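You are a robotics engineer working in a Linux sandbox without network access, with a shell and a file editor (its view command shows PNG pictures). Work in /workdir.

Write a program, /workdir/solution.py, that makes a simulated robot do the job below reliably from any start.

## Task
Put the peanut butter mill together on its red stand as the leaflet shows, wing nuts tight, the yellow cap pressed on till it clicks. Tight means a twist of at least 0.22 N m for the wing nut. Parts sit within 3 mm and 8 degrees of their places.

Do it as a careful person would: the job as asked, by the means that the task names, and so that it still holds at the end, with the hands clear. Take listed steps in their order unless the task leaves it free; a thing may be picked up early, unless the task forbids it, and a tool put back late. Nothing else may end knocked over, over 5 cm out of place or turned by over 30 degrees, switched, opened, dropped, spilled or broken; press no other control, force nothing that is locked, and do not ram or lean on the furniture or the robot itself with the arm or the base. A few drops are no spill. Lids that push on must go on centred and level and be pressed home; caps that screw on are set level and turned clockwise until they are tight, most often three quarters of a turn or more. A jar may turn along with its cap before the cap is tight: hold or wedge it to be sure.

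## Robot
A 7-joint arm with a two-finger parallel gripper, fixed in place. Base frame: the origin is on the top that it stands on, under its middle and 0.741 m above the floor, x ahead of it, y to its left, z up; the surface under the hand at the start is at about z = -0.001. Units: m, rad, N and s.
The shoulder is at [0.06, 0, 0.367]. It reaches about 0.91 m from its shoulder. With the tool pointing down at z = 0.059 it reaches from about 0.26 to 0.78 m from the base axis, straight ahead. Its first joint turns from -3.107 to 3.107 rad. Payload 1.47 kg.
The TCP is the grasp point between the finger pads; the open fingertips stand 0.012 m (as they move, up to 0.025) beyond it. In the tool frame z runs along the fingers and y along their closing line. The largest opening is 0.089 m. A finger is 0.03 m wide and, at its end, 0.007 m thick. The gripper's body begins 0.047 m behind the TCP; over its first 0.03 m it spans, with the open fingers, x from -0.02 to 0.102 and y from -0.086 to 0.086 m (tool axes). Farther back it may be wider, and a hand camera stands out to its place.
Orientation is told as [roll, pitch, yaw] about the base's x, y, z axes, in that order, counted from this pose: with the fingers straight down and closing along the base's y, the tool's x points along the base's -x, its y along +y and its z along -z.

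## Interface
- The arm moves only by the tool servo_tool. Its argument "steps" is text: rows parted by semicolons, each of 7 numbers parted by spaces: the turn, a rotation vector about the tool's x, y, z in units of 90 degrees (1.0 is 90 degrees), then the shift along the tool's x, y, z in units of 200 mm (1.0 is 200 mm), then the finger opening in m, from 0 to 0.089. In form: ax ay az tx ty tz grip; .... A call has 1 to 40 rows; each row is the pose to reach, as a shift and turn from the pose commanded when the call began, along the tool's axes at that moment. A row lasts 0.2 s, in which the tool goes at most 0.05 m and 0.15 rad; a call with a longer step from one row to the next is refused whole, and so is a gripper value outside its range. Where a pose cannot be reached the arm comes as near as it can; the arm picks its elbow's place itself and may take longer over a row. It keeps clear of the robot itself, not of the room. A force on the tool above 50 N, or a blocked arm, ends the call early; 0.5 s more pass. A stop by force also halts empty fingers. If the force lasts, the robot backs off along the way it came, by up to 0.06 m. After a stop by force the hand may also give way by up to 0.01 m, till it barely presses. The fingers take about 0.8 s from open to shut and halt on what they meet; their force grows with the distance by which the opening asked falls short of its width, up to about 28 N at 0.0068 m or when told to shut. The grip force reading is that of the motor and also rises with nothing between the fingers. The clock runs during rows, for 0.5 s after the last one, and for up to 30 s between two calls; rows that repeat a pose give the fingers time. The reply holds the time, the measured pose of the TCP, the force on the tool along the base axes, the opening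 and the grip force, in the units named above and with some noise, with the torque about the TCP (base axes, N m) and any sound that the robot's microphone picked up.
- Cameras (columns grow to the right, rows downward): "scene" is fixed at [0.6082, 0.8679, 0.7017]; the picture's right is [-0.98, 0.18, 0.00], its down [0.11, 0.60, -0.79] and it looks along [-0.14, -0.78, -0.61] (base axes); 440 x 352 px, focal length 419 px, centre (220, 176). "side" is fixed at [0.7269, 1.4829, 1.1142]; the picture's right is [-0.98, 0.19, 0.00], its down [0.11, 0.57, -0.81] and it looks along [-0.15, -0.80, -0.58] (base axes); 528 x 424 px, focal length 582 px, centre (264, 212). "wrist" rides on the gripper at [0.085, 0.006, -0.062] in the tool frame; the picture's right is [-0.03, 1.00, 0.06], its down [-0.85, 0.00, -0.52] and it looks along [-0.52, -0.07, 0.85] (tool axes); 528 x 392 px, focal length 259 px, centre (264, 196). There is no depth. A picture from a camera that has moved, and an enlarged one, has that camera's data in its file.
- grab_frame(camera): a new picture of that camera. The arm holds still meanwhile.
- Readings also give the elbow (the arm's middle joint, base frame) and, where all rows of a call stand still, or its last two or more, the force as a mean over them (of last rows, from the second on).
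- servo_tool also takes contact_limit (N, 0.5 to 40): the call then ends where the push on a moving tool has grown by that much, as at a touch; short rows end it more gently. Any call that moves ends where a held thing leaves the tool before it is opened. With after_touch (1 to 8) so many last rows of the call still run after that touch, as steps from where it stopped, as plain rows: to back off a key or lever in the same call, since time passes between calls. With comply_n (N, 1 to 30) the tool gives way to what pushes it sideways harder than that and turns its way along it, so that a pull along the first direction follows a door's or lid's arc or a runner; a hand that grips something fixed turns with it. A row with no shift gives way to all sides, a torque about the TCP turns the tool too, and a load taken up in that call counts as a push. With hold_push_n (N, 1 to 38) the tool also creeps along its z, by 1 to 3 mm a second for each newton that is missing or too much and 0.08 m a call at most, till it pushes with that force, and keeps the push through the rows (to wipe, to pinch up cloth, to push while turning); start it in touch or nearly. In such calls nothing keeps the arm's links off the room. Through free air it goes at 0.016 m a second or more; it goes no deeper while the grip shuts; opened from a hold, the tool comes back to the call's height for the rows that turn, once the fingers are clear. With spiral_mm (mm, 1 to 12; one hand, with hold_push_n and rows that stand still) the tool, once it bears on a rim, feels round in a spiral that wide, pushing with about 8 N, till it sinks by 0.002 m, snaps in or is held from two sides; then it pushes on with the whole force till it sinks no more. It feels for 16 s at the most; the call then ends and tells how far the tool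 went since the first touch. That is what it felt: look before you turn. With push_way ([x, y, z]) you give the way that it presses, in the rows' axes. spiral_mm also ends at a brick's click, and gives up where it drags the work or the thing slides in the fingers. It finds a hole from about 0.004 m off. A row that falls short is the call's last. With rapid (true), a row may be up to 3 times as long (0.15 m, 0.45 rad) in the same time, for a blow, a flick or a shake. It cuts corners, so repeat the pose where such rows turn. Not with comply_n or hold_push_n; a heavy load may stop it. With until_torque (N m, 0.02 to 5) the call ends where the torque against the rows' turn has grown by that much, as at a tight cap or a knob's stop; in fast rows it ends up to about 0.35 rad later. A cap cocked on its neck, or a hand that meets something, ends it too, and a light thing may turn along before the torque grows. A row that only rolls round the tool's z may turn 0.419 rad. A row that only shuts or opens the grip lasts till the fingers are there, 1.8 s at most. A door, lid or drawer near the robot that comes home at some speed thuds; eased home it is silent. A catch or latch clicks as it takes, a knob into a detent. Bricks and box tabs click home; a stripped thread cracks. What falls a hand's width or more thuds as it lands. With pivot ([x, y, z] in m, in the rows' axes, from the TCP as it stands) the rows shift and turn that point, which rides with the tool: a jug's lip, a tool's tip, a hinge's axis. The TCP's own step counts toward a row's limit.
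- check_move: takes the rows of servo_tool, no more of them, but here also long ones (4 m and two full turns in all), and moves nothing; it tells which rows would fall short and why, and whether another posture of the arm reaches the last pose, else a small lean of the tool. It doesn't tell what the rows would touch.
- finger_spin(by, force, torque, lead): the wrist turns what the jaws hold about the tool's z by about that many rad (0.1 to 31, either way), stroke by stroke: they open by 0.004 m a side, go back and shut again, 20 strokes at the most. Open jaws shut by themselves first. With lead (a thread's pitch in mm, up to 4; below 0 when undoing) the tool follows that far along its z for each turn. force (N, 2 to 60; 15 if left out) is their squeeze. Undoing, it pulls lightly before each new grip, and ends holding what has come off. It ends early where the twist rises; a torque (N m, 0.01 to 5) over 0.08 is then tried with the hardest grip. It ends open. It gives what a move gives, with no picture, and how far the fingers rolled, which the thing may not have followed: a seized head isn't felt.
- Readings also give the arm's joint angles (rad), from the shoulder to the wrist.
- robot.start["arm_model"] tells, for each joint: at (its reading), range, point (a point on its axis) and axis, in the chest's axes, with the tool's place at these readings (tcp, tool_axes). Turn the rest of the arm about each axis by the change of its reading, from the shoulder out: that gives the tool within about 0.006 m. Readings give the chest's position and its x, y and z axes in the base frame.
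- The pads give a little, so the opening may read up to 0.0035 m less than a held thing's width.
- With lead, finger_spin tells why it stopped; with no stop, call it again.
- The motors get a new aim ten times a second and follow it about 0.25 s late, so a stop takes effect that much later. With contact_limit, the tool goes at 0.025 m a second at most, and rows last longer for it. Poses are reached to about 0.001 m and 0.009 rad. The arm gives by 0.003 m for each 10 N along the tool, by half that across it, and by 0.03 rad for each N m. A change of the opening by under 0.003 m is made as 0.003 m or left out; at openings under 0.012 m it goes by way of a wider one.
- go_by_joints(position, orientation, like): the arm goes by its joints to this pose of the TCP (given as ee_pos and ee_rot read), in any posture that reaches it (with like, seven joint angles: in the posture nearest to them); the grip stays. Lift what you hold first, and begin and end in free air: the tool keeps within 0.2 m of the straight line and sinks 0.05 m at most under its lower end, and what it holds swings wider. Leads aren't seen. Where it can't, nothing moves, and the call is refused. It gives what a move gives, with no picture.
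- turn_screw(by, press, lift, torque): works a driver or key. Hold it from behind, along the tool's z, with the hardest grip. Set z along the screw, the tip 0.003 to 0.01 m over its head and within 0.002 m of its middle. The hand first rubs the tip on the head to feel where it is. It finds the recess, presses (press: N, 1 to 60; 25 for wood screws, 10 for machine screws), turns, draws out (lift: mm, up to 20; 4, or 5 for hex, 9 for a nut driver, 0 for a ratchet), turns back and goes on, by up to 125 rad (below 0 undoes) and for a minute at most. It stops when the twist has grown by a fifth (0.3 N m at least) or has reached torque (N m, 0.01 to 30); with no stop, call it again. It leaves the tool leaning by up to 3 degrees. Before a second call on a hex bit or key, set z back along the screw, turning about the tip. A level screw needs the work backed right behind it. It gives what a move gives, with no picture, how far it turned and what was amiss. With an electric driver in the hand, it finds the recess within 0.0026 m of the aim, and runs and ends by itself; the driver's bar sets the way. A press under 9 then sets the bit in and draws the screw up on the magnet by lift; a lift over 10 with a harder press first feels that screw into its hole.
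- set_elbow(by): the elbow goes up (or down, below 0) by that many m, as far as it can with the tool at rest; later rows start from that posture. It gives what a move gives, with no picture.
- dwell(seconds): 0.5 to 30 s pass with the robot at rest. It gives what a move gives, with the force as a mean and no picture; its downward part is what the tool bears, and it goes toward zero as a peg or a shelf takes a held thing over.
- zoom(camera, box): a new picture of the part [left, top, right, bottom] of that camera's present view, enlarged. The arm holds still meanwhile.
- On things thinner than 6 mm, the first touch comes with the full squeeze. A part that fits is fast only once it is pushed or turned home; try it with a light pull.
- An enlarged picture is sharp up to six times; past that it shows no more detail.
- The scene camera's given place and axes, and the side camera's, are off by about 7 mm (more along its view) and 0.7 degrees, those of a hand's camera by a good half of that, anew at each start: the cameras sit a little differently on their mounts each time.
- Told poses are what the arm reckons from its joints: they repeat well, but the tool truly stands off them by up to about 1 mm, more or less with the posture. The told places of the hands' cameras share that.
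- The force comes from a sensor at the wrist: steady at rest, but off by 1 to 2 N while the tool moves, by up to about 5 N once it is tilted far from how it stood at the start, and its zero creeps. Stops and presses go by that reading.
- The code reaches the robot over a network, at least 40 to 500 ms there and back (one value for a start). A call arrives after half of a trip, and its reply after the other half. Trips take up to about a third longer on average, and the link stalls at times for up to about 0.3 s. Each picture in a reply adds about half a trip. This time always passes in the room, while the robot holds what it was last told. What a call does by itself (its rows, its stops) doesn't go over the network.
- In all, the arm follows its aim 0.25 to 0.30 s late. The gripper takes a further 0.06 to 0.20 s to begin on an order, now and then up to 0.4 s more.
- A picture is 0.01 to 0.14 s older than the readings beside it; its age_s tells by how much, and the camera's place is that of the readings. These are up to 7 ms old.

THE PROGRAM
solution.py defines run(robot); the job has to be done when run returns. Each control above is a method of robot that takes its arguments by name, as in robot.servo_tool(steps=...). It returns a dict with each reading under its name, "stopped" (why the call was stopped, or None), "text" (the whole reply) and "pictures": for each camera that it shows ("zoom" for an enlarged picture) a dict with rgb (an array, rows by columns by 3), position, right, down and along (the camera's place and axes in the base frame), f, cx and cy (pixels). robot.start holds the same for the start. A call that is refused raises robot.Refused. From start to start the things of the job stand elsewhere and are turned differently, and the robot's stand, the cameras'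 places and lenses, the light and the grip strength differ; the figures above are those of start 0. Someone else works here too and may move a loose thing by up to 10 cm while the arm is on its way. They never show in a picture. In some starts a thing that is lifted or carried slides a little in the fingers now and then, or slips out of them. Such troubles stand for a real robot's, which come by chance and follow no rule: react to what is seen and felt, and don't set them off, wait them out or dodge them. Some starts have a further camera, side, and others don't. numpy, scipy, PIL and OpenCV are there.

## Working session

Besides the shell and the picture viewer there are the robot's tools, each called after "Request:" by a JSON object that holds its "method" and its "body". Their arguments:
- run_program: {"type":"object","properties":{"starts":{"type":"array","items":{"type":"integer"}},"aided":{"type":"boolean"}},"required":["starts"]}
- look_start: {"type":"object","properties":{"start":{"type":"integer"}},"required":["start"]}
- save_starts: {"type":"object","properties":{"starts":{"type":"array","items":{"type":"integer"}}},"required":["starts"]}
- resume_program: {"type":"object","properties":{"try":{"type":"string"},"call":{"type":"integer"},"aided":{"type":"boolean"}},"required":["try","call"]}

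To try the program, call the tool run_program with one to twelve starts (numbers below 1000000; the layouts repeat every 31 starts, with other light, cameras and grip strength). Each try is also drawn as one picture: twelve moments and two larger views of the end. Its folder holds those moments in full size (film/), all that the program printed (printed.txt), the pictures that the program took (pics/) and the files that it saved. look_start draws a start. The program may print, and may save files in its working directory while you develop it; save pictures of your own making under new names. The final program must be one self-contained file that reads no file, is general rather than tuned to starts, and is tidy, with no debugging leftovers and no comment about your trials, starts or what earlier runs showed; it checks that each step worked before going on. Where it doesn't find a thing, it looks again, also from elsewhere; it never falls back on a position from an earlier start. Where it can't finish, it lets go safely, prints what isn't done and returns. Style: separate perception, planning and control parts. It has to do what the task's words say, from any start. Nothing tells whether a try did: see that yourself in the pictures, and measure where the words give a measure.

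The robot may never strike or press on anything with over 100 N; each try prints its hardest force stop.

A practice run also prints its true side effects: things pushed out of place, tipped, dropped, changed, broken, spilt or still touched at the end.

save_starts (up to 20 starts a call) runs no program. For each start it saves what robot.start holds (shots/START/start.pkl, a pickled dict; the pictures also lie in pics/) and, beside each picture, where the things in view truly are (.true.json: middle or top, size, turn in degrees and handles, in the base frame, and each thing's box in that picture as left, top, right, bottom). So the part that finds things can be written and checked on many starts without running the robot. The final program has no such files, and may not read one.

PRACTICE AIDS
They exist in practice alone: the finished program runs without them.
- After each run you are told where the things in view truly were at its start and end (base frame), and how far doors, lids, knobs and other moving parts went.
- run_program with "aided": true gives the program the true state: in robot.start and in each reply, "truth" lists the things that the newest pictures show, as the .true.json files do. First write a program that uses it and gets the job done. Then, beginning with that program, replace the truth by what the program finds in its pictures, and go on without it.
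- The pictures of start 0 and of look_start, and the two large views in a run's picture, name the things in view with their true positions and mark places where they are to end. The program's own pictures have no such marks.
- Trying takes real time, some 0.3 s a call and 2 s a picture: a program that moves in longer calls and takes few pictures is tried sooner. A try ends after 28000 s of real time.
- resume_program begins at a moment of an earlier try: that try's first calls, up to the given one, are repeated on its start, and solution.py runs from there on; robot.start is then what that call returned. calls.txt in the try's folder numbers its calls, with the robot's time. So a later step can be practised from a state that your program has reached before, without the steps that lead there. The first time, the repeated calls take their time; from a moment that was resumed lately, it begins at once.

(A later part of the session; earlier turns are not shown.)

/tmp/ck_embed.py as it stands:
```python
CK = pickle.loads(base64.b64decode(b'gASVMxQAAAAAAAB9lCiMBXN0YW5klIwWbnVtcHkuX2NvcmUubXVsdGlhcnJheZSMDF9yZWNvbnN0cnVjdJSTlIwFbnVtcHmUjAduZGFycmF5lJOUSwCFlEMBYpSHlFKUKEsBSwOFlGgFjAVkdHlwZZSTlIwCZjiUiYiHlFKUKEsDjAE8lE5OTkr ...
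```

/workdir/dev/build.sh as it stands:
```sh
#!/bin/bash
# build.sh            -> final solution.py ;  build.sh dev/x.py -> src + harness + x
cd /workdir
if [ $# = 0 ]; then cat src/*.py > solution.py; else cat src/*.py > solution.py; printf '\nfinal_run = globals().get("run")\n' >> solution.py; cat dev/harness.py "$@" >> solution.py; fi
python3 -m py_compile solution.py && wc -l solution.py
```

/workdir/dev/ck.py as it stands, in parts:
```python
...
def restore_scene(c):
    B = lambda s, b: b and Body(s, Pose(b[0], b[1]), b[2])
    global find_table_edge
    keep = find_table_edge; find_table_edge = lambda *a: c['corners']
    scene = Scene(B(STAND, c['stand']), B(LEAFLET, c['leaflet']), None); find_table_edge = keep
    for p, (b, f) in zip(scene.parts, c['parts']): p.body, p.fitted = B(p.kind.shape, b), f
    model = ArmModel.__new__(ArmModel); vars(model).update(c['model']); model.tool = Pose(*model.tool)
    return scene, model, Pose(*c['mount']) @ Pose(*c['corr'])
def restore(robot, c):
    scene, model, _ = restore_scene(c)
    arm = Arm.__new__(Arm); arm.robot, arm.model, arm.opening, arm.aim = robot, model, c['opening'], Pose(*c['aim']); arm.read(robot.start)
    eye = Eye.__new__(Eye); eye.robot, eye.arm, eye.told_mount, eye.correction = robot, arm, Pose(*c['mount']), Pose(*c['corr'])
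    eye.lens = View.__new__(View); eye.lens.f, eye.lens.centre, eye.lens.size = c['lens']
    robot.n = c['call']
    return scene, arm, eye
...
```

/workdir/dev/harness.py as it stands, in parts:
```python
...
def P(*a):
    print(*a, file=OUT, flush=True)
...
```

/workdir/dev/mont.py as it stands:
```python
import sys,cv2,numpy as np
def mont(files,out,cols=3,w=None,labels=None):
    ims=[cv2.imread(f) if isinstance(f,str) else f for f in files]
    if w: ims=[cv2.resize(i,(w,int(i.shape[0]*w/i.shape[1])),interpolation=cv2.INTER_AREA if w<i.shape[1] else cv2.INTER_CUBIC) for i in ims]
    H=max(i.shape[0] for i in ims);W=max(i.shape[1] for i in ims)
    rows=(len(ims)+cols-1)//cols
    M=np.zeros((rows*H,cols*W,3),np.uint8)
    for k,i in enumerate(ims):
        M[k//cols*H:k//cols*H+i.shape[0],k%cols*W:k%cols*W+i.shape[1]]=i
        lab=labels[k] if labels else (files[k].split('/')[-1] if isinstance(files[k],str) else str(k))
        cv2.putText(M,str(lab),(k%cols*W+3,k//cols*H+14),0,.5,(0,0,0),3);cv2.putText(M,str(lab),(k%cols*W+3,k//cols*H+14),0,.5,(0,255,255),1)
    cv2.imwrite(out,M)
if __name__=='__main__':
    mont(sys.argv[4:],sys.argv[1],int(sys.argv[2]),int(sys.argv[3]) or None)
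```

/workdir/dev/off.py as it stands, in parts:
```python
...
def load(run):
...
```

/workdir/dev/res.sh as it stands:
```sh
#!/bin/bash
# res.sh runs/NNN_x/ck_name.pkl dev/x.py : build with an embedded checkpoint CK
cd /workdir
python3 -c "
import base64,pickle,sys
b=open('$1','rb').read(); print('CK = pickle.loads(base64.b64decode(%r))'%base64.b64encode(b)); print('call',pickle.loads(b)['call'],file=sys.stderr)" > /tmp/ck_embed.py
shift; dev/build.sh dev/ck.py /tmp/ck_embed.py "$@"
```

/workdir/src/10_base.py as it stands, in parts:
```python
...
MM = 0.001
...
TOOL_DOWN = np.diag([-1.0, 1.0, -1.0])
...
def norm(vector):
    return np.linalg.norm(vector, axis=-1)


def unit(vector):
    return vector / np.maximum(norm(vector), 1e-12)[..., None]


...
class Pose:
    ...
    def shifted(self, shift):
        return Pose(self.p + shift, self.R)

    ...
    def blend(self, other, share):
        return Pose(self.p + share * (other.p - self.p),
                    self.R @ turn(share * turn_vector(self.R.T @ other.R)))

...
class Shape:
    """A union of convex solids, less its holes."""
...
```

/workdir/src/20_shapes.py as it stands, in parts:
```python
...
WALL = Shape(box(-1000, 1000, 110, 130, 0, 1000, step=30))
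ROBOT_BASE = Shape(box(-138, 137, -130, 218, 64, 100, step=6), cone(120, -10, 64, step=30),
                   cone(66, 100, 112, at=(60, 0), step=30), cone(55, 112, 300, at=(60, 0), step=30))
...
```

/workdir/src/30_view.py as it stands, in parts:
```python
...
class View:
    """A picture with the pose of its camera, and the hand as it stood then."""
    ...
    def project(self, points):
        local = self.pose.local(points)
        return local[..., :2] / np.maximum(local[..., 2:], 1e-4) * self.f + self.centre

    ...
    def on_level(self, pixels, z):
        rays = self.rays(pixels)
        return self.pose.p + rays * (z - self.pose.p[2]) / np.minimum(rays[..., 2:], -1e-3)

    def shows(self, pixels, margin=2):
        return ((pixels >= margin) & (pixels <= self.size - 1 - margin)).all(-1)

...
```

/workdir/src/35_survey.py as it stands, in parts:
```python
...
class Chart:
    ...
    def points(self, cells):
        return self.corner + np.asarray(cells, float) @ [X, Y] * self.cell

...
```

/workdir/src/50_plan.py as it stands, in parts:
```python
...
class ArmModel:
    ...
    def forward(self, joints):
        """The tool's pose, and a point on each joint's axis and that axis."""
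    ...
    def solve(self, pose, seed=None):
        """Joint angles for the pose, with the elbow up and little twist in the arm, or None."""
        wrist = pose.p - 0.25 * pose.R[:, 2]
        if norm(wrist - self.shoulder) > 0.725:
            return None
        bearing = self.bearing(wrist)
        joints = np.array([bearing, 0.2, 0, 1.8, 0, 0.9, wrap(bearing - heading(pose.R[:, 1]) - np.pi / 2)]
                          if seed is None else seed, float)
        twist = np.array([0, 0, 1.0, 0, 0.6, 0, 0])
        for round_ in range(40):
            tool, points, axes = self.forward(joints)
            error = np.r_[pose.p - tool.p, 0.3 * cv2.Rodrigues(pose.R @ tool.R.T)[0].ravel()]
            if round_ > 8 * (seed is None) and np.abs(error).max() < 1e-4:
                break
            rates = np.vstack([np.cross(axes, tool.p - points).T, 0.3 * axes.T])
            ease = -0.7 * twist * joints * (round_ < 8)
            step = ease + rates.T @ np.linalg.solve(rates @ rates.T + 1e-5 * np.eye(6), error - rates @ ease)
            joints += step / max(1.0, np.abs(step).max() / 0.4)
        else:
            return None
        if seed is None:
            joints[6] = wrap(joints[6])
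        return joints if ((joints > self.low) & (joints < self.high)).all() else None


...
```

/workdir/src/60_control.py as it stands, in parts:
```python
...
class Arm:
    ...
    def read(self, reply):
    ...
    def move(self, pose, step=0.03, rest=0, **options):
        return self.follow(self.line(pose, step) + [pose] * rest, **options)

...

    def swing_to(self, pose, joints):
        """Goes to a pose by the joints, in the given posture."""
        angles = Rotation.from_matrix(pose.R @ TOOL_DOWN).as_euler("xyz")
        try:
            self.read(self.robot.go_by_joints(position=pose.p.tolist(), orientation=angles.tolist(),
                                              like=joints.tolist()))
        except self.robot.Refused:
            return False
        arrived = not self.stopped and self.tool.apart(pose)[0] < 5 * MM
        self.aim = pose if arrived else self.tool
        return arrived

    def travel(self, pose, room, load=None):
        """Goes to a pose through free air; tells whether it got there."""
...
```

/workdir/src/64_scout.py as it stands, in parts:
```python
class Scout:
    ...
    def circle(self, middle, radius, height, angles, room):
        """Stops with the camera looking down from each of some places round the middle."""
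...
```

```bash
cd /workdir && grep -v 'zoom\|grab' runs/012_start19/out.txt | sed 's/the force on the tool changed by as much as was asked.*/TOUCH/' | cut -c1-200; head -5 runs/012_start19/calls.txt | cut -c1-200; python3 dev/mont.py v/a.png 3 500 runs/012_start19/o_*.jpg
```

```text
===== brass bush
  [57] servo t73  [532.6 -51.9 196. ] F [ 0.  -0.1 -0.1] M [ 0.03 -0.02  0.01] w 46.5 0.0 
  [58] go_by t75  [603.5  36.1 215.6] F [-0.2 -0.4 -0.2] M [ 0.05 -0.03  0.01] w 46.5 0.0 
  [59] go_by t76  [602.7  36.7 115.3] F [-0.1  0.   0.2] M [-0.01 -0.01  0.  ] w 46.5 0.0 
refit [-0.8  0.4  0. ] [ 0.  0. -0.] d[-0.  -0.2  0.3] yaw 76.0 tilt 0
  [61] servo t78  [603.   37.   70.5] F [ 0.  -0.2 -0.1] M [0.02 0.   0.02] w 46.5 0.2 
  [62] servo t80 {'contact_limit': 5} [602.2  36.7  45.3] F [0.1 0.  0.1] M [-0.01  0.    0.02] w 46.5 0.0 
  [63] servo t82  [602.1  36.7  45.1] F [0.  0.  0.2] M [-0.01 -0.02  0.02] w 30.0 22.5 
  [64] servo t82  [602.5  36.7  54.8] F [ 0.1 -0.1 -0.9] M [0.   0.01 0.01] w 30.0 21.8 
  [65] servo t84  [601.3  36.8 114.6] F [-0.3 -0.1 -1.2] M [ 0.   -0.02  0.01] w 30.0 21.7 
width 30.2 grasp err [ 0.  -0.5 -0.3] [-0.1  0.2  0.1]
  [66] go_by t85  [601.4  36.3 214.3] F [ 0.   0.1 -1. ] M [-0.01  0.    0.01] w 30.0 22.1 
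  [67] go_by t87  [532.3 -50.3 178.9] F [ 0.1  0.  -0.7] M [-0.01  0.01  0.01] w 30.0 22.6 
  [68] servo t89  [532.8 -50.5 128.7] F [ 0.  -0.2 -0.6] M [0.01 0.   0.02] w 30.0 21.8 
inhand [ 0.1  0.5 -0. ] [ 0.  -0.2  0.1] (np.float64(0.9279333685299387), np.float64(0.9569868742470083)) d[ 0.2  0.5 -0.3] yaw 77.0 tilt 0
host [ 0.4  0.2 -0. ] [0. 0. 0.] (np.float64(0.9257590865927923), np.float64(0.11701475415498487))
  [71] servo t91  [531.6 -50.5 111.2] F [ 0.1 -0.1 -0.6] M [0.01 0.02 0.02] w 30.0 21.9 
off [ 0.  -0.9 24.3]
  [72] servo t93 {'contact_limit': 6} [532.  -51.   86.5] F [-0.1 -0.2  0.4] M [0.05 0.04 0.01] w 30.0 21.9 stopped in row 8: TOUCH
gap [-0.4 -0.4 -0.4] rise 20.5
  [73] servo t95  [532.  -51.   86.5] F [ 0.2 -0.1  0. ] M [0.01 0.03 0.01] w 37.3 0.0 
  [74] servo t96  [532.6 -50.3 118.9] F [ 0.  -0.2 -0.3] M [0.02 0.   0.  ] w 37.3 0.1 
  [75] servo t98  [531.8 -51.2 177.7] F [ 0.2 -0.2 -0.1] M [0.02 0.03 0.01] w 37.3 0.1 
after [-0.4 -0.3  0. ] [0. 0. 0.] (np.float64(0.9669835930366734), np.float64(0.9078836551948344)) d[-0.1  0.2 -0.4] yaw 77.0 tilt 0
  [77] dwell t99 {'seconds': 0.5} [531.8 -51.2 177.8] F [ 0.2 -0.2 -0.1] M [0.02 0.03 0.01] w 37.3 0.1 
CK 1 77
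===== white ring
  [78] servo t101  [531.8 -51.1 177.7] F [ 0.1 -0.2 -0.1] M [0.02 0.02 0.01] w 46.5 0.0 
  [79] go_by t103  [486.  107.8 195.2] F [ 0.  -0.3 -0.2] M [ 0.03 -0.01  0.01] w 46.5 0.0 
  [80] go_by t105  [484.5 108.   94.8] F [ 0.2 -0.4 -0.1] M [0.06 0.02 0.01] w 46.5 0.0 
refit [-0.2  0.2  0. ] [0. 0. 0.] d[-0.3 -0.8  0. ] yaw -115.0 tilt 0
  [82] servo t106  [485.  108.7  49.6] F [ 0.3 -0.2  0.1] M [0.01 0.03 0.01] w 46.5 0.2 
  [83] servo t108 {'contact_limit': 5} [484.2 108.5  24.4] F [ 0.1 -0.3  0.1] M [0.04 0.   0.01] w 46.5 0.1 
  [84] servo t110  [484.2 108.4  24.5] F [-0.1 -0.2  0.3] M [ 0.03 -0.01  0.01] w 29.0 16.6 
  [85] servo t110  [484.2 108.7  34.6] F [ 0.  -0.4 -0.2] M [ 0.05 -0.01  0.  ] w 29.0 16.8 
  [86] servo t112  [483.8 108.9  94.8] F [ 0.1 -0.1 -0.2] M [-0.01  0.    0.  ] w 29.0 16.5 
width 30.2 grasp err [-0.2 -0.4 -0.3] [ 0.1 -0.1 -0.1]
  [87] go_by t113  [483.8 108.6 194.6] F [ 0.1 -0.3  0.1] M [0.05 0.   0.01] w 29.0 16.6 
  [88] go_by t115  [531.9 -50.2 165.1] F [ 0.3 -0.1 -0.1] M [0.01 0.03 0.01] w 29.0 17.2 
  [89] servo t117  [532.5 -51.  115.5] F [ 0.  -0.1  0. ] M [ 0.01 -0.02  0.01] w 29.0 16.6 
inhand [ 0.3  0.3 -0. ] [-0. -0.  0.] (np.float64(0.8715658731958508), np.float64(0.9060028336188409)) d[-0.4  0.   0. ] yaw -129.0 tilt 0
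host [ 0.5 -0.1 -0. ] [0. 0. 0.] (np.float64(0.8507904072142589), np.float64(0.04143839549747192))
  [92] servo t119  [531.9 -50.9  99.5] F [ 0.  -0.3  0. ] M [ 0.03 -0.01  0.01] w 29.0 16.6 
off [-0.1 -0.1  4.3]
  [93] servo t120 {'contact_limit': 6} [532.4 -50.7  94.9] F [ 0.1 -0.1 -0.1] M [0.01 0.02 0.01] w 28.7 15.4 stopped in row 3: TOUCH
gap [-0.6 -0.3 -0.3] rise 0.0
  [94] servo t122  [532.5 -50.7  94.9] F [0.1 0.  0.1] M [0.   0.01 0.01] w 37.3 0.1 
  [95] servo t122  [532.4 -51.5 105.4] F [ 0.  -0.3 -0.1] M [0.04 0.   0.01] w 37.3 0.2 
  [96] servo t124  [532.  -51.  165.9] F [ 0.  -0.2 -0.1] M [ 0.03 -0.01  0.  ] w 37.3 0.0 
after [-0.2 -0.5  0. ] [0. 0. 0.] (np.float64(0.915980890036929), np.float64(1.0)) d[-0.1  0.2  0.3] yaw -126.0 tilt 0
  [98] dwell t125 {'seconds': 0.5} [532.3 -51.1 165.6] F [ 0.2 -0.1  0. ] M [0.02 0.01 0.  ] w 37.3 0.1 
CK 2 98
===== spindle
  [99] servo t126  [532.3 -51.1 165.5] F [ 0.1 -0.3 -0.1] M [ 0.04 -0.01  0.  ] w 27.1 0.0 
  [100] go_by t128  [321.3 -17.8 231. ] F [-0.2 -0.5  0.2] M [ 0.06 -0.04  0.  ] w 27.1 0.0 
refit [-0.4  0.   0. ] [0.  0.  1.5] d[ 0.  -0.   0.5] yaw -93.0 tilt 0
  [102] servo t130  [321.2 -18.  185.7] F [ 0.2 -0.3  0.2] M [0.04 0.02 0.  ] w 27.1 0.1 
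  [103] servo t133 {'contact_limit': 5} [320.8 -17.8 125.7] F [ 0.1 -0.3  0.1] M [0.03 0.01 0.01] w 27.1 0.1 
  [104] servo t134  [320.8 -17.8 125.7] F [ 0.3 -0.3  0.1] M [0.04 0.02 0.  ] w 11.2 22.7 
  [105] servo t135  [320.5 -18.2 170.9] F [ 0.1 -0.2 -1.4] M [0.03 0.04 0.  ] w 11.2 22.5 
  [106] servo t136  [320.6 -17.7 230.8] F [ 0.1  0.  -1.1] M [ 0.   -0.01  0.01] w 11.2 23.1 
width 11.3 grasp err [-0.2  0.2 -0.2] [ 0.1 -0.   0.2]
  [107] go_by t138  [532.7 -51.  271.5] F [-0.1 -0.3 -1.3] M [ 0.04 -0.02  0.  ] w 11.2 22.9 
  [108] servo t140  [532.1 -51.1 221.6] F [ 0.  -0.3 -1.3] M [0.04 0.   0.  ] w 11.2 22.6 
inhand [-0.3 -0.2  0. ] [0.  0.1 1.8] (np.float64(0.6627027524362226), np.float64(0.8586384293426425)) d[-0.3  0.5  0.6] yaw -119.0 tilt 1
host [ 0.3  0.2 -0. ] [0. 0. 0.] (np.float64(0.8429521374205282), np.float64(0.165241693551429))
  [111] servo t142  [531.8 -50.8 203.2] F [ 0.  -0.4 -1.3] M [0.04 0.   0.01] w 11.2 22.9 
off [-0.2  0.3 37.9]
  [112] servo t145 {'contact_limit': 6} [532.4 -50.5 165.3] F [ 0.2 -0.5 -0.3] M [-0.01 -0.04  0.  ] w 11.2 23.0 stopped in row 11: TOUCH
gap [-1.1 -0.   0. ] rise 33.9
  [113] servo t146  [532.5 -50.5 165.2] F [ 0.1 -0.4  0. ] M [0.04 0.01 0.  ] w 18.8 0.0 
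  [114] servo t147  [531.7 -51.2 211.6] F [ 0.  -0.2  0.2] M [ 0.03  0.   -0.01] w 18.8 0.1 
  [115] servo t148  [531.5 -50.8 271. ] F [-0.1 -0.3 -0.2] M [0.04 0.   0.01] w 18.8 0.1 
after [ 0.5 -0.3 -0. ] [0.  0.  0.9] (np.float64(0.8180163665859861), np.float64(0.9318857649403683)) d[-1.2  0.2 -0.1] yaw -119.0 tilt 0
  [117] dwell t149 {'seconds': 0.5} [532.  -51.1 271.6] F [ 0.1 -0.3 -0.1] M [0.03 0.01 0.  ] w 18.8 0.1 
CK 3 117
===== toothed plate
  [118] servo t152  [532.1 -51.1 271.6] F [ 0.1 -0.3 -0.2] M [0.03 0.01 0.  ] w 42.9 0.1 
  [119] go_by t155  [ 638.2 -202.8  106.9] F [0.6 0.5 0.6] M [-0.02  0.13 -0.09] w 42.9 0.0 
refit [-0.3  0.2  0. ] [ 0.   0.  -1.1] d[-0.1 -0.3 -0.2] yaw -96.0 tilt 0
  [121] servo t156  [ 638.1 -202.4   62.4] F [0.7 0.5 0.4] M [-0.02  0.12 -0.08] w 42.9 0.1 
  [122] servo t158 {'contact_limit': 5} [ 638.  -202.2   37.1] F [0.6 0.4 0.4] M [-0.02  0.11 -0.07] w 42.9 0.1 
  [123] servo t159  [ 638.  -202.3   36.9] F [0.7 0.4 0.4] M [-0.04  0.07 -0.08] w 25.7 21.9 
  [124] servo t161  [ 638.3 -203.1   47.8] F [ 0.7  0.3 -3. ] M [-0.01  0.11 -0.07] w 25.7 22.3 
  [125] servo t162  [ 637.5 -202.5  107.6] F [ 0.6  0.3 -3. ] M [-0.01  0.12 -0.08] w 25.7 22.7 
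width 26.4 grasp err [ 0.1  0.1 -0.3] [ 0.   0.1 -0.1]
  [126] REFUSED go_by_joints it found no way there; nothing moved
Traceback (most recent call last):
  File "solution.py", line 1693, in run
    try: main(r)
         ~~~~^^^
  File "solution.py", line 1748, in main
    F.go(clear, part); arm.move(hover.shifted(.01 * Z), rest=2); ax = level_axes(arm.tool)
    ~~~~^^^^^^^^^^^^^
  File "solution.py", line 1605, in go
    raise Setback("the arm did not get through")
<run_path>.Setback: the arm did not get through

1 2.2 s go_by_joints
2 2.4 s grab_frame
3 5.0 s go_by_joints
4 5.1 s grab_frame
5 7.7 s go_by_joints
```

View /workdir/v/a.png

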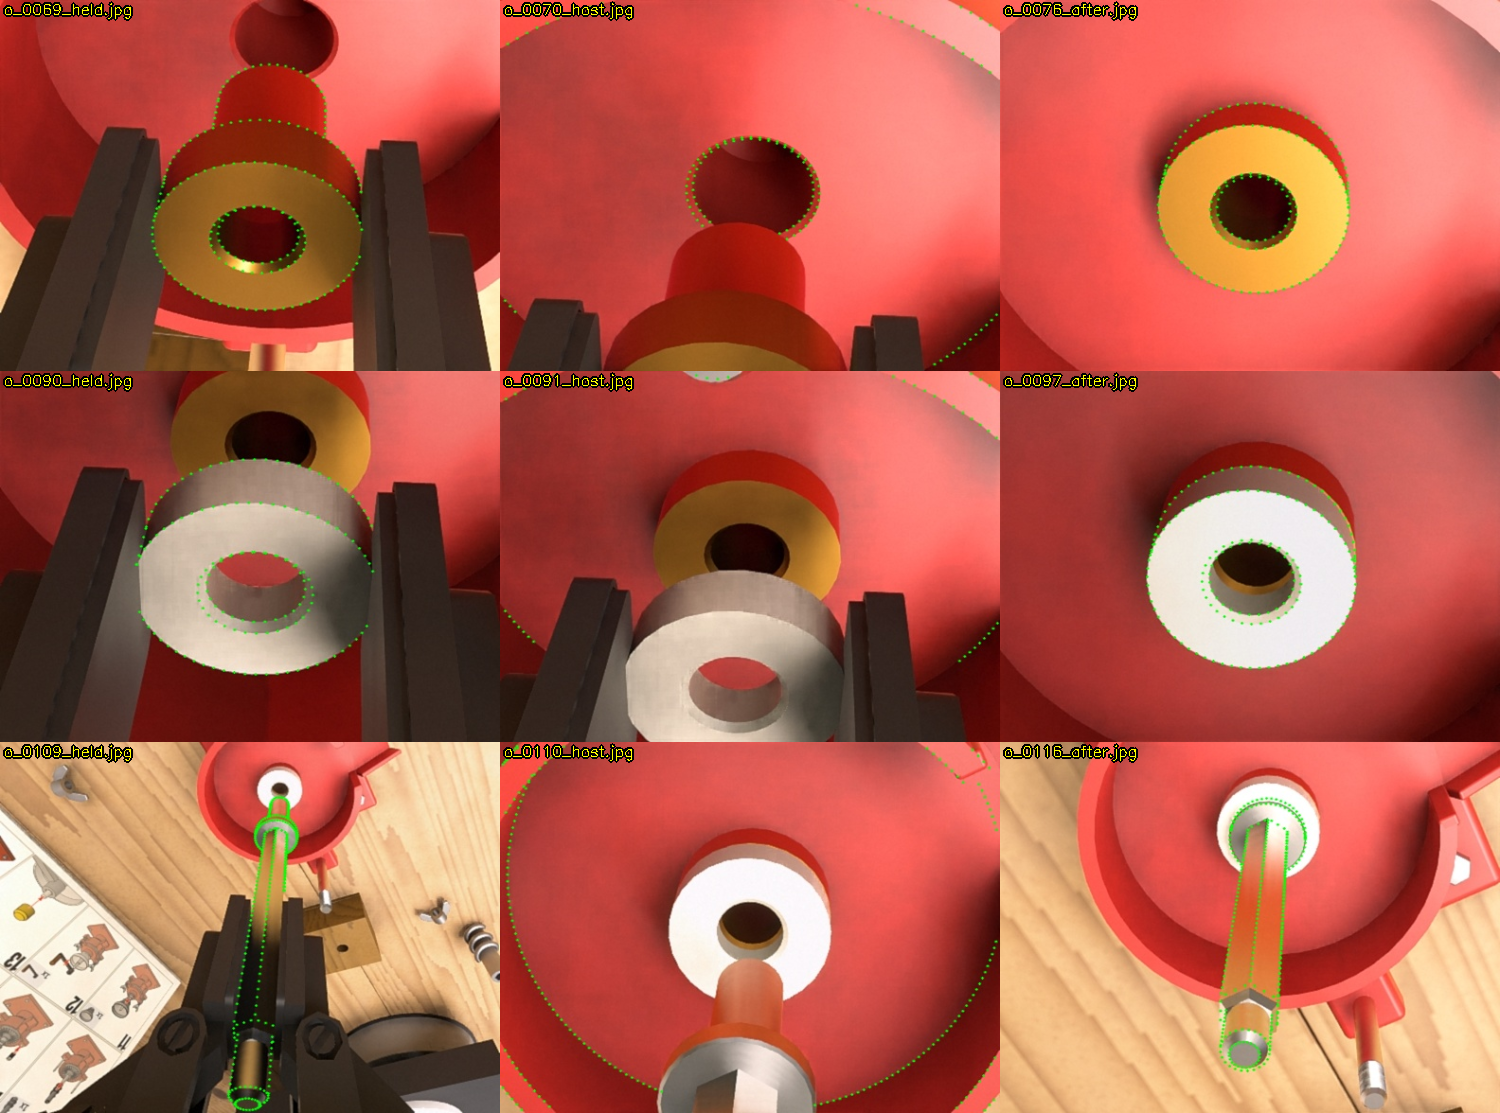

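```bash
cd /workdir && cat > dev/t17.py <<'E'
exec(open('dev/off.py').read()); exec(open('dev/ck.py').read())
rec=load('runs/012_start19'); scene,model,mount=restore_scene(pickle.load(open('runs/012_start19/ck_3.pkl','rb')))
print(rec[-1][1:], rec[-2][2]['joint angles'], rec[-2][2]['ee_rot'])
for n,k,r in rec:
    if n=='go_by_joints' and isinstance(r,dict): print(np.array(k['like']),np.array(r['joint angles']))
for d in glob.glob('runs/010*'):
    last=None
    for n,k,r in load(d):
        if isinstance(r,str): print(d[5:],r[:30],np.array(last),np.array(k['like']),np.array(k['position']))
        elif 'joint angles' in r: last=r['joint angles']
E
python3 dev/t17.py
```

```text
({'position': [0.5274249803240659, -0.04652924001575859, 0.40950247603723455], 'orientation': [8.340055500166699e-05, 0.7999046549319004, 2.36770594094139], 'like': [-0.11517600475781015, -0.37660404967338157, 0.18452718186050077, 2.4130781688820693, -0.8400477716489014, 0.7030630679576002, 1.400919247452026]}, 'it found no way there; nothing moved') [-0.3, 0.749, -0.019, 2.19, 0.051, -0.593, 0.003] [0.0, 0.796, 2.775]
[ 0.07  0.37 -0.    1.89 -0.    0.88  0.07] [ 0.03  0.37  0.04  1.89 -0.02  0.89  0.08]
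[ 0.07  0.56 -0.    1.94 -0.    0.65  0.07] [ 0.07  0.56  0.    1.93 -0.01  0.66  0.07]
[ 0.07  0.37  0.    1.89 -0.    0.88  0.07] [ 0.07  0.37  0.    1.9  -0.    0.88  0.07]
[-0.11  0.24 -0.    2.21 -0.    0.69 -0.12] [-0.06  0.24 -0.04  2.21  0.02  0.69 -0.13]
[ 0.25  0.1  -0.    2.34 -0.    0.7  -0.01] [ 0.23  0.1   0.02  2.33  0.    0.7  -0.01]
[ 0.25  0.36 -0.    2.36 -0.    0.42 -0.01] [ 0.23  0.36  0.02  2.37 -0.01  0.42 -0.01]
[ 0.24  0.1   0.01  2.34  0.    0.7  -0.01] [ 0.22  0.1   0.03  2.34 -0.    0.7  -0.01]
[-0.11  0.27 -0.    2.22 -0.    0.66 -0.12] [-0.09  0.27 -0.01  2.22  0.    0.66 -0.12]
[-0.07 -0.62 -0.    2.88 -0.    0.88  0.02] [-0.08 -0.62  0.01  2.88  0.01  0.88  0.01]
[-0.11  0.08 -0.    2.12 -0.    0.95  0.4 ] [-0.14  0.08  0.04  2.11 -0.01  0.95  0.41]
[-0.32  0.75 -0.01  2.19  0.01 -0.6   0.01] [-0.33  0.75 -0.01  2.19  0.02 -0.6   0.  ]
010_start7 it found no way there; nothing [-0.13 -0.5   0.01  2.25  0.01  1.4   2.36] [-0.44 -0.92  0.11  2.44 -0.46  1.73  1.74] [ 0.19 -0.17  0.46]
010_start7 it found no way there; nothing [-0.13 -0.5   0.01  2.25  0.01  1.4   2.36] [-0.69 -1.45  0.06  2.68 -0.3   1.48  0.68] [ 0.16 -0.16  0.46]
010_start7 it found no way there; nothing [-0.13 -0.5   0.01  2.25  0.01  1.4   2.36] [-0.56 -0.9   0.05  2.31 -0.21  1.74  1.61] [ 0.21 -0.14  0.48]
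010_start7 it found no way there; nothing [-0.13 -0.5   0.01  2.25  0.01  1.4   2.36] [-0.81 -1.23  0.03  2.45 -0.11  1.7   0.56] [ 0.15 -0.14  0.48]
010_start7 it found no way there; nothing [-0.17 -0.64 -0.13  2.4   0.29  0.94 -0.76] [-0.75 -0.88 -0.11  2.42  0.46  1.7  -1.73] [ 0.27 -0.07  0.46]
010_start7 it found no way there; nothing [-0.17 -0.64 -0.13  2.4   0.29  0.94 -0.76] [-0.59 -1.41 -0.07  2.67  0.32  1.48 -0.76] [ 0.25 -0.05  0.46]
010_start7 it found no way there; nothing [-0.17 -0.64 -0.13  2.4   0.29  0.94 -0.76] [-0.65 -0.86 -0.06  2.3   0.21  1.72 -1.61] [ 0.26 -0.1   0.48]
010_start7 it found no way there; nothing [-0.17 -0.64 -0.13  2.4   0.29  0.94 -0.76] [-0.48 -1.2  -0.03  2.45  0.13  1.69 -0.64] [ 0.22 -0.05  0.48]
010_start7 it found no way there; nothing [-0.17 -0.64 -0.13  2.4   0.29  0.94 -0.76] [-0.67 -1.56 -0.09  2.85  0.51  1.32 -0.85] [ 0.28 -0.04  0.46]
010_start12 it found no way there; nothing [-0.29 -0.37  0.03  2.27 -0.12  0.64  0.22] [-0.59 -0.8   0.13  2.53 -0.28  0.89  0.67] [ 0.37 -0.2   0.46]
010_start12 it found no way there; nothing [-0.29 -0.37  0.03  2.27 -0.12  0.64  0.22] [-0.62 -0.86 -0.02  2.59  0.04  0.8  -0.11] [ 0.36 -0.22  0.46]
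```

```bash
cd /workdir && cat > dev/e9.py <<'E'
def main(robot):
    scene, arm, eye = restore(robot, CK); arm.aim = arm.tool; robot.n = 125; arm.opening = .0184
    def go(name, pose):
        q = arm.model.solve(pose); t = time.time(); P(name, q, q is not None and arm.swing_to(pose, q), round(time.time() - t, 1))
    R = Rotation.from_euler('xyz', [0, .8, 2.3677]).as_matrix() @ TOOL_DOWN
    go('goal low', Pose(np.array([.5274, -.0465, .3095]), R))
    go('up', arm.aim.shifted(.02 * Z))
    go('goal', Pose(np.array([.5274, -.0465, .4095]), R))
    go('up', arm.aim.shifted(.1 * Z))
    go('goal', Pose(np.array([.5274, -.0465, .4095]), R))
    go('up', Pose(np.r_[arm.aim.p[:2], .4], arm.aim.R))
    go('goal', Pose(np.array([.5274, -.0465, .4095]), R))
    go('half', arm.aim.blend(Pose(np.array([.5274, -.0465, .4095]), R), .5))
    go('goal', Pose(np.array([.5274, -.0465, .4095]), R))
    P(arm.move(Pose(np.array([.5274, -.0465, .4095]), R)), arm.joints)
E
dev/res.sh runs/012_start19/ck_3.pkl dev/e9.py
cat > dev/o.sh <<'E'
#!/bin/bash
# o.sh run [width]: compact log
grep -v '\] zoom\|\] grab' /workdir/runs/$1*/out.txt | sed 's/the force on the tool changed by as much as was asked.*/TOUCH/; s/np.float64(\([-0-9]*\.[0-9]\{1,2\}\)[0-9]*)/\1/g; s/  */ /g; s/\[ /[/g' | cut -c1-${2:-220}
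E
chmod +x dev/o.sh
```

```text
1754 solution.pycall 117
```

Request:
{"method": "resume_program", "body": {"try": "012_start19", "call": 125, "aided": true}}

```text
start 19: the program ran to its end; ended at 171 s after 10 calls; force stops 0; side effects: pm burr is still touched; picture: runs/013_start19/film.png
truly, at the start (base frame, m): brass bush middle [0.602, 0.037, 0.013], turned 76.0 degrees; white thrust ring middle [0.484, 0.108, 0.002], turned -115.0 degrees; mill spindle middle [0.321, -0.018, 0.079], turned -93.0 degrees; toothed grinding plate middle [0.644, -0.205, 0.008], turned -96.0 degrees; feed worm middle [0.237, -0.16, 0.029], turned -67.0 degrees; red upper plate middle [0.715, -0.052, 0.01], turned -19.0 degrees; black spacer middle [0.585, -0.23, 0.007], turned 52.0 degrees; blue spring middle [0.269, 0.135, 0.006], turned 50.0 degrees; black spacer middle [0.796, -0.144, 0.007], turned 139.0 degrees; blue spring middle [0.75, -0.162, 0.006], turned -6.0 degrees; steel hopper middle [0.471, -0.3, 0.026], turned 85.0 degrees; mill crank middle [0.767, 0.138, 0.027], turned 87.0 degrees; wing nut middle [0.593, 0.137, 0.006], turned -7.0 degrees; wing nut middle [0.293, -0.125, 0.006], turned 101.0 degrees; yellow end cap middle [0.488, -0.221, 0.006], turned 52.0 degrees; spindle block middle [0.321, -0.018, 0.018], turned -5.0 degrees
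truly, at the end (base frame, m): brass bush middle [0.531, -0.051, 0.054], turned 77.0 degrees; white thrust ring middle [0.532, -0.051, 0.073], turned -126.0 degrees; mill spindle middle [0.531, -0.051, 0.118], turned -119.0 degrees; toothed grinding plate middle [0.532, -0.051, 0.38], turned -119.0 degrees; feed worm middle [0.237, -0.16, 0.029], turned -67.0 degrees; red upper plate middle [0.715, -0.052, 0.01], turned -19.0 degrees; black spacer middle [0.585, -0.23, 0.007], turned 52.0 degrees; blue spring middle [0.269, 0.135, 0.006], turned 50.0 degrees; black spacer middle [0.796, -0.144, 0.007], turned 139.0 degrees; blue spring middle [0.75, -0.162, 0.006], turned -6.0 degrees; steel hopper middle [0.471, -0.3, 0.026], turned 85.0 degrees; mill crank middle [0.767, 0.138, 0.027], turned 87.0 degrees; wing nut middle [0.593, 0.137, 0.006], turned -7.0 degrees; wing nut middle [0.293, -0.125, 0.006], turned 101.0 degrees; yellow end cap middle [0.488, -0.221, 0.006], turned 52.0 degrees; spindle block middle [0.321, -0.018, 0.018], turned -5.0 degrees
calls 135 real 10 cpu 1 sim 171.3
```

```bash
cd /workdir && dev/o.sh 013; tail -3 runs/012_start19/calls.txt
```

```text
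 [126] REFUSED go_by_joints it found no way there; nothing moved
goal low [-0.07 -0.21 0.12 2.51 -1.2 0.57 1.79] False 0.3
 [127] go_by t163 [637.9 -203.4 128. ] F [0.4 0.2 -2.6] M [0.03 0.13 -0.04] w 25.7 21.7 
up [-0.28 0.69 -0.04 2.22 0.03 -0.56 0.03] True 0.8
 [128] REFUSED go_by_joints it found no way there; nothing moved
goal [-0.13 -0.38 0.19 2.41 -0.84 0.7 1.4 ] False 0.3
 [129] go_by t164 [638. -203.1 227.8] F [0.6 0.3 -2.9] M [-0.01 0.12 -0.07] w 25.7 22.2 
up [-0.25 0.39 -0.07 2.29 0.04 -0.33 0.02] True 1.2
 [130] REFUSED go_by_joints it found no way there; nothing moved
goal [-0.13 -0.38 0.19 2.41 -0.84 0.7 1.4 ] False 0.2
 [131] go_by t166 [638.3 -202.8 400.2] F [0.6 0.5 -2.9] M [-0.02 0.12 -0.09] w 25.7 22.3 
up [-0.34 0.03 -0.01 2.18 -0.11 0.14 0.12] True 2.0
 [132] go_by t169 [527.5 -46.5 409.2] F [0.1 0.6 -2.4] M [0.03 0.1 -0.06] w 25.7 22.2 
goal [-0.13 -0.38 0.19 2.41 -0.84 0.7 1.4 ] True 2.6
 [133] go_by t170 [527.4 -46.9 409.5] F [0.1 0.5 -2.4] M [0.03 0.1 -0.06] w 25.7 22.1 
half [-0.13 -0.38 0.19 2.41 -0.84 0.7 1.4 ] True 0.7
 [134] go_by t170 [527.4 -46.9 409.4] F [0.1 0.6 -2.4] M [0.03 0.1 -0.06] w 25.7 22.7 
goal [-0.13 -0.38 0.19 2.41 -0.84 0.7 1.4 ] True 0.7
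 [135] servo t171 [527.4 -46.9 409.4] F [0.2 0.6 -2.3] M [0.03 0.11 -0.07] w 25.7 21.9 
True [-0.13 -0.38 0.2 2.42 -0.83 0.69 1.39]
123 159.4 s servo_tool
124 161.0 s servo_tool
125 162.0 s servo_tool
```

```bash
cd /workdir && cat > dev/t17.py <<'E'
exec(open('dev/off.py').read()); exec(open('dev/ck.py').read())
scene,model,mount=restore_scene(pickle.load(open('runs/012_start19/ck_3.pkl','rb'))); A=[]
for d in sorted(glob.glob('runs/01[0123]*')):
    last=None
    for n,k,r in load(d):
        if n=='go_by_joints':
            a,b=np.array(last),np.array(k['like']); F=[model.forward(a+(b-a)*s) for s in np.linspace(0,1,21)]; T=[f[0] for f in F]; Pp=np.array([t.p for t in T])
            dev=norm(np.cross(Pp-Pp[0],unit(Pp[-1]-Pp[0]))).max(); sink=min(Pp[0,2],Pp[-1,2])-Pp[:,2].min(); tilt=max(np.arccos(min(1,t.R[2]@T[0].R[2])) for t in T)
            row=np.array([dev,sink,tilt,np.abs(b-a).max()])
            if isinstance(r,str) or '013' in d: print(d[5:],isinstance(r,str),row,'elbow',F[-1][1][3],'wrist',F[-1][1][5])
            else: A.append(row)
        if isinstance(r,dict) and 'joint angles' in r: last=r['joint angles']
print(np.max(A,0))
for s in (7,12):
    lp,lR,ls,E=pickle.load(open(f'runs/010_start{s}/leaf.pkl','rb')); print(s,lp,lR[:,1])
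E
python3 dev/t17.py; python3 dev/mont.py v/a.png 2 600 shots/7/pics/*scene.png shots/12/pics/*scene.png $(ls runs/010_start7/film/* | sed -n 6p) $(ls runs/010_start12/film/* | sed -n 6p)
```

```text
010_start12 True [0.01 0.   0.02 0.45] elbow [-0.08  0.1   0.61] wrist [ 0.23 -0.07  0.63]
010_start12 True [0.01 0.   0.01 0.49] elbow [-0.09  0.11  0.6 ] wrist [ 0.19 -0.1   0.62]
010_start7 True [0.01 0.   0.56 0.62] elbow [-0.12  0.09  0.59] wrist [ 0.2  -0.03  0.68]
010_start7 True [0.03 0.   0.56 1.67] elbow [-0.16  0.18  0.46] wrist [0.08 0.   0.64]
010_start7 True [0.02 0.   0.25 0.75] elbow [-0.11  0.11  0.59] wrist [ 0.18 -0.05  0.72]
010_start7 True [0.04 0.   0.25 1.8 ] elbow [-0.12  0.19  0.52] wrist [ 0.09 -0.02  0.7 ]
010_start7 True [0.02 0.01 0.07 0.98] elbow [-0.08  0.13  0.59] wrist [ 0.14 -0.13  0.68]
010_start7 True [0.02 0.   0.02 0.77] elbow [-0.17  0.15  0.47] wrist [ 0.07 -0.03  0.64]
010_start7 True [0.02 0.   0.3  0.85] elbow [-0.09  0.11  0.6 ] wrist [ 0.16 -0.1   0.72]
010_start7 True [0.01 0.   0.3  0.75] elbow [-0.17  0.12  0.52] wrist [ 0.1  -0.03  0.7 ]
010_start7 True [0.03 0.   0.25 0.93] elbow [-0.17  0.18  0.42] wrist [ 0.06 -0.02  0.59]
012_start19 True [0.09 0.   0.27 1.4 ] elbow [0.   0.02 0.66] wrist [0.34 0.03 0.57]
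013_start19 True [0.09 0.   0.34 1.78] elbow [0.05 0.01 0.66] wrist [0.36 0.02 0.49]
013_start19 False [0.   0.   0.   0.06] elbow [ 0.28 -0.07  0.56] wrist [ 0.42 -0.12  0.25]
013_start19 True [0.09 0.   0.27 1.4 ] elbow [0.   0.02 0.66] wrist [0.34 0.03 0.57]
013_start19 False [0.   0.   0.   0.29] elbow [ 0.21 -0.04  0.62] wrist [ 0.42 -0.12  0.35]
013_start19 True [0.07 0.   0.23 1.42] elbow [0.   0.02 0.66] wrist [0.34 0.03 0.57]
013_start19 False [0.01 0.   0.02 0.48] elbow [ 0.12 -0.02  0.66] wrist [ 0.42 -0.13  0.52]
013_start19 False [0.03 0.01 0.13 1.28] elbow [0.   0.02 0.66] wrist [0.34 0.03 0.57]
013_start19 False [0.   0.   0.   0.01] elbow [0.   0.02 0.66] wrist [0.34 0.03 0.57]
013_start19 False [0.   0.   0.   0.01] elbow [0.   0.02 0.66] wrist [0.34 0.03 0.57]
[0.23 0.01 0.83 3.97]
7 [ 0.45 -0.57 -0.  ] [ 0.07 -1.    0.  ]
12 [ 0.57 -0.29  0.  ] [ 0.7  -0.71  0.  ]
```

View /workdir/v/a.png

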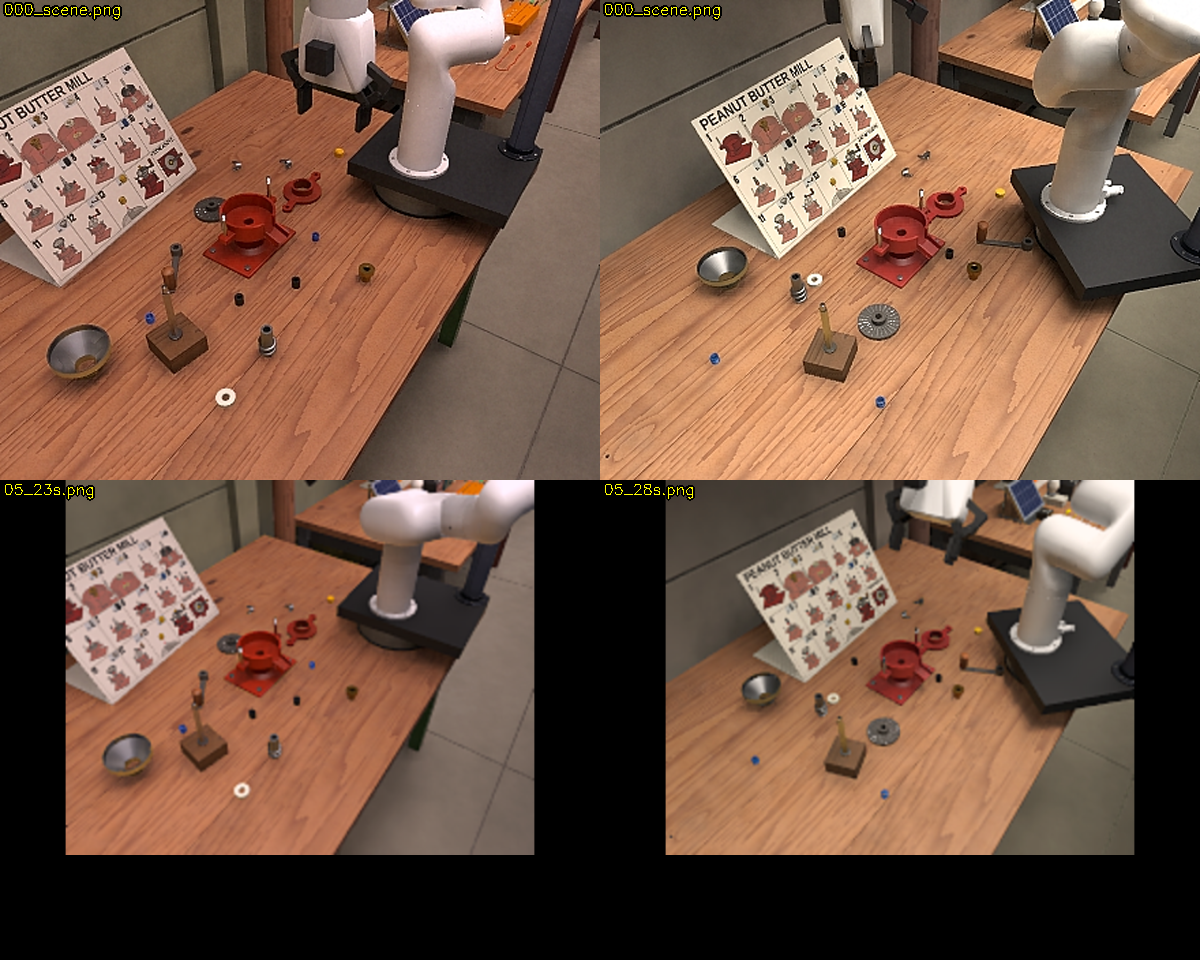

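```bash
cd /workdir && cat > dev/t17.py <<'E'
exec(open('dev/off.py').read())
for s,px in ((7,[(519,150),(500,150),(539,150),(418,168)]),(12,[(593,247),(571,245),(476,212)])):
    st=pickle.load(open(f'shots/{s}/start.pkl','rb')); v=View(st['pictures']['scene']); print(v.on_level(np.array(px)*v.size[0]/600,.103).round(3).tolist())
ims=[]
for s in range(31):
    st=pickle.load(open(f'shots/{s}/start.pkl','rb'))
    if 'side' in st['pictures']:
        v=View(st['pictures']['side']); Q=v.project(np.array([[-.085,.165,z] for z in np.arange(.1,1.2,.1)])); im=v.rgb[...,::-1].copy()
        for q in Q: cv2.circle(im,tuple(int(x) for x in q),2,(0,255,0),-1)
        ims.append((v.shows(Q).sum(),s,im))
mont([i[2] for i in sorted(ims,key=lambda i:-i[0])[:3]],'v/a.png',3,450)
E
python3 dev/t17.py
```

```text
[[-0.117, 0.156, 0.103], [-0.095, 0.12, 0.103], [-0.141, 0.194, 0.103], [0.069, -0.007, 0.103]]
[[-0.099, 0.156, 0.103], [-0.063, 0.144, 0.103], [0.066, 0.022, 0.103]]
```

View /workdir/v/a.png

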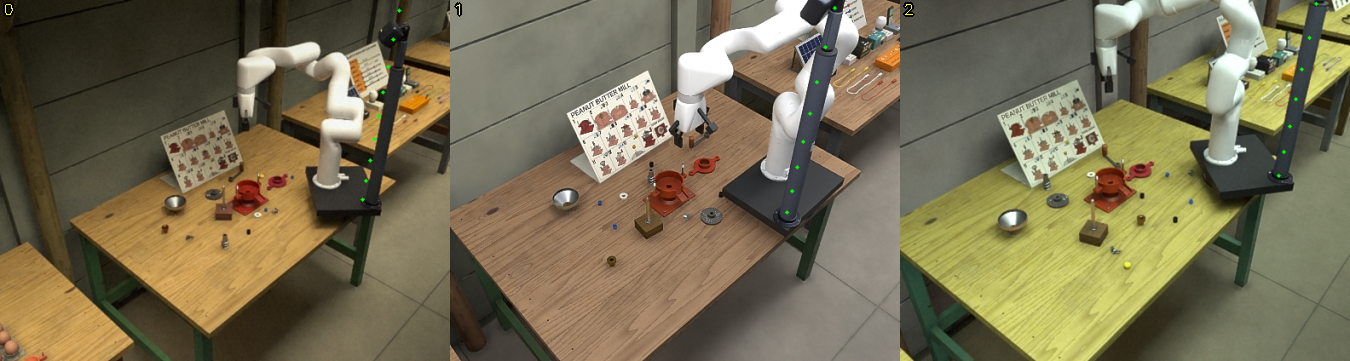

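```bash
cd /workdir && python3 - <<'E'
p='/workdir/src/50_plan.py'; s=open(p).read()
s=s.replace('''        return joints if ((joints > self.low) & (joints < self.high)).all() else None
''','''        return joints if self.allows(joints, points) else None

    def allows(self, joints, points):
        return ((joints > self.low) & (joints < self.high)).all() and norm((points[3] - CAMERA_POST)[:2]) > 0.11
''')
open(p,'w').write(s)
p='/workdir/src/20_shapes.py'; s=open(p).read()
s=s.replace("ROBOT_BASE = Shape(","CAMERA_POST = np.array([-90, 165, 0]) * MM\nROBOT_BASE = Shape(")
open(p,'w').write(s)
p='/workdir/src/60_control.py'; s=open(p).read()
s=s.replace('''    def swing_to(self, pose, joints):
        """Goes to a pose by the joints, in the given posture."""''','''    def swing_to(self, pose, joints, halvings=3):
        """Goes to a pose by the joints, in the given posture; in shorter legs if it is refused."""''')
s=s.replace('''        except self.robot.Refused:
            return False
''','''        except self.robot.Refused:
            halfway = (self.joints + joints) / 2
            if not halvings or np.abs(joints - halfway).max() < 0.1:
                return self.move(pose)
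            return (self.swing_to(self.model.forward(halfway)[0], halfway, halvings - 1)
                    and self.swing_to(pose, joints, halvings - 1))
''')
open(p,'w').write(s)
E
dev/res.sh runs/012_start19/ck_3.pkl dev/e8.py
```

```text
1773 solution.pycall 117
```

Request:
{"method": "resume_program", "body": {"try": "012_start19", "call": 117, "aided": true}}

```text
start 19: the program ran to its end; ended at 326 s after 118 calls; force stops 0; side effects: pm spring is still touched; picture: runs/014_start19/film.png
truly, at the start (base frame, m): brass bush middle [0.602, 0.037, 0.013], turned 76.0 degrees; white thrust ring middle [0.484, 0.108, 0.002], turned -115.0 degrees; mill spindle middle [0.321, -0.018, 0.079], turned -93.0 degrees; toothed grinding plate middle [0.644, -0.205, 0.008], turned -96.0 degrees; feed worm middle [0.237, -0.16, 0.029], turned -67.0 degrees; red upper plate middle [0.715, -0.052, 0.01], turned -19.0 degrees; black spacer middle [0.585, -0.23, 0.007], turned 52.0 degrees; blue spring middle [0.269, 0.135, 0.006], turned 50.0 degrees; black spacer middle [0.796, -0.144, 0.007], turned 139.0 degrees; blue spring middle [0.75, -0.162, 0.006], turned -6.0 degrees; steel hopper middle [0.471, -0.3, 0.026], turned 85.0 degrees; mill crank middle [0.767, 0.138, 0.027], turned 87.0 degrees; wing nut middle [0.593, 0.137, 0.006], turned -7.0 degrees; wing nut middle [0.293, -0.125, 0.006], turned 101.0 degrees; yellow end cap middle [0.488, -0.221, 0.006], turned 52.0 degrees; spindle block middle [0.321, -0.018, 0.018], turned -5.0 degrees
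truly, at the end (base frame, m): brass bush middle [0.532, -0.051, 0.054], turned 77.0 degrees; white thrust ring middle [0.532, -0.051, 0.073], turned -126.0 degrees; mill spindle middle [0.532, -0.051, 0.118], turned -119.0 degrees; toothed grinding plate middle [0.533, -0.051, 0.091], turned -119.0 degrees; feed worm middle [0.533, -0.051, 0.132], turned -59.0 degrees; red upper plate middle [0.532, -0.051, 0.103], turned 0.0 degrees; black spacer middle [0.6, -0.051, 0.083], turned 67.0 degrees; blue spring middle [0.467, -0.052, 0.134], turned 8.0 degrees; black spacer middle [0.464, -0.052, 0.083], turned 95.0 degrees; blue spring middle [0.75, -0.162, 0.006], turned -6.0 degrees; steel hopper middle [0.471, -0.3, 0.026], turned 85.0 degrees; mill crank middle [0.767, 0.138, 0.027], turned 87.0 degrees; wing nut middle [0.593, 0.137, 0.006], turned -7.0 degrees; wing nut middle [0.293, -0.125, 0.006], turned 101.0 degrees; yellow end cap middle [0.488, -0.221, 0.006], turned 52.0 degrees; spindle block middle [0.321, -0.018, 0.018], turned -5.0 degrees
calls 235 real 172 cpu 19 sim 325.2
```

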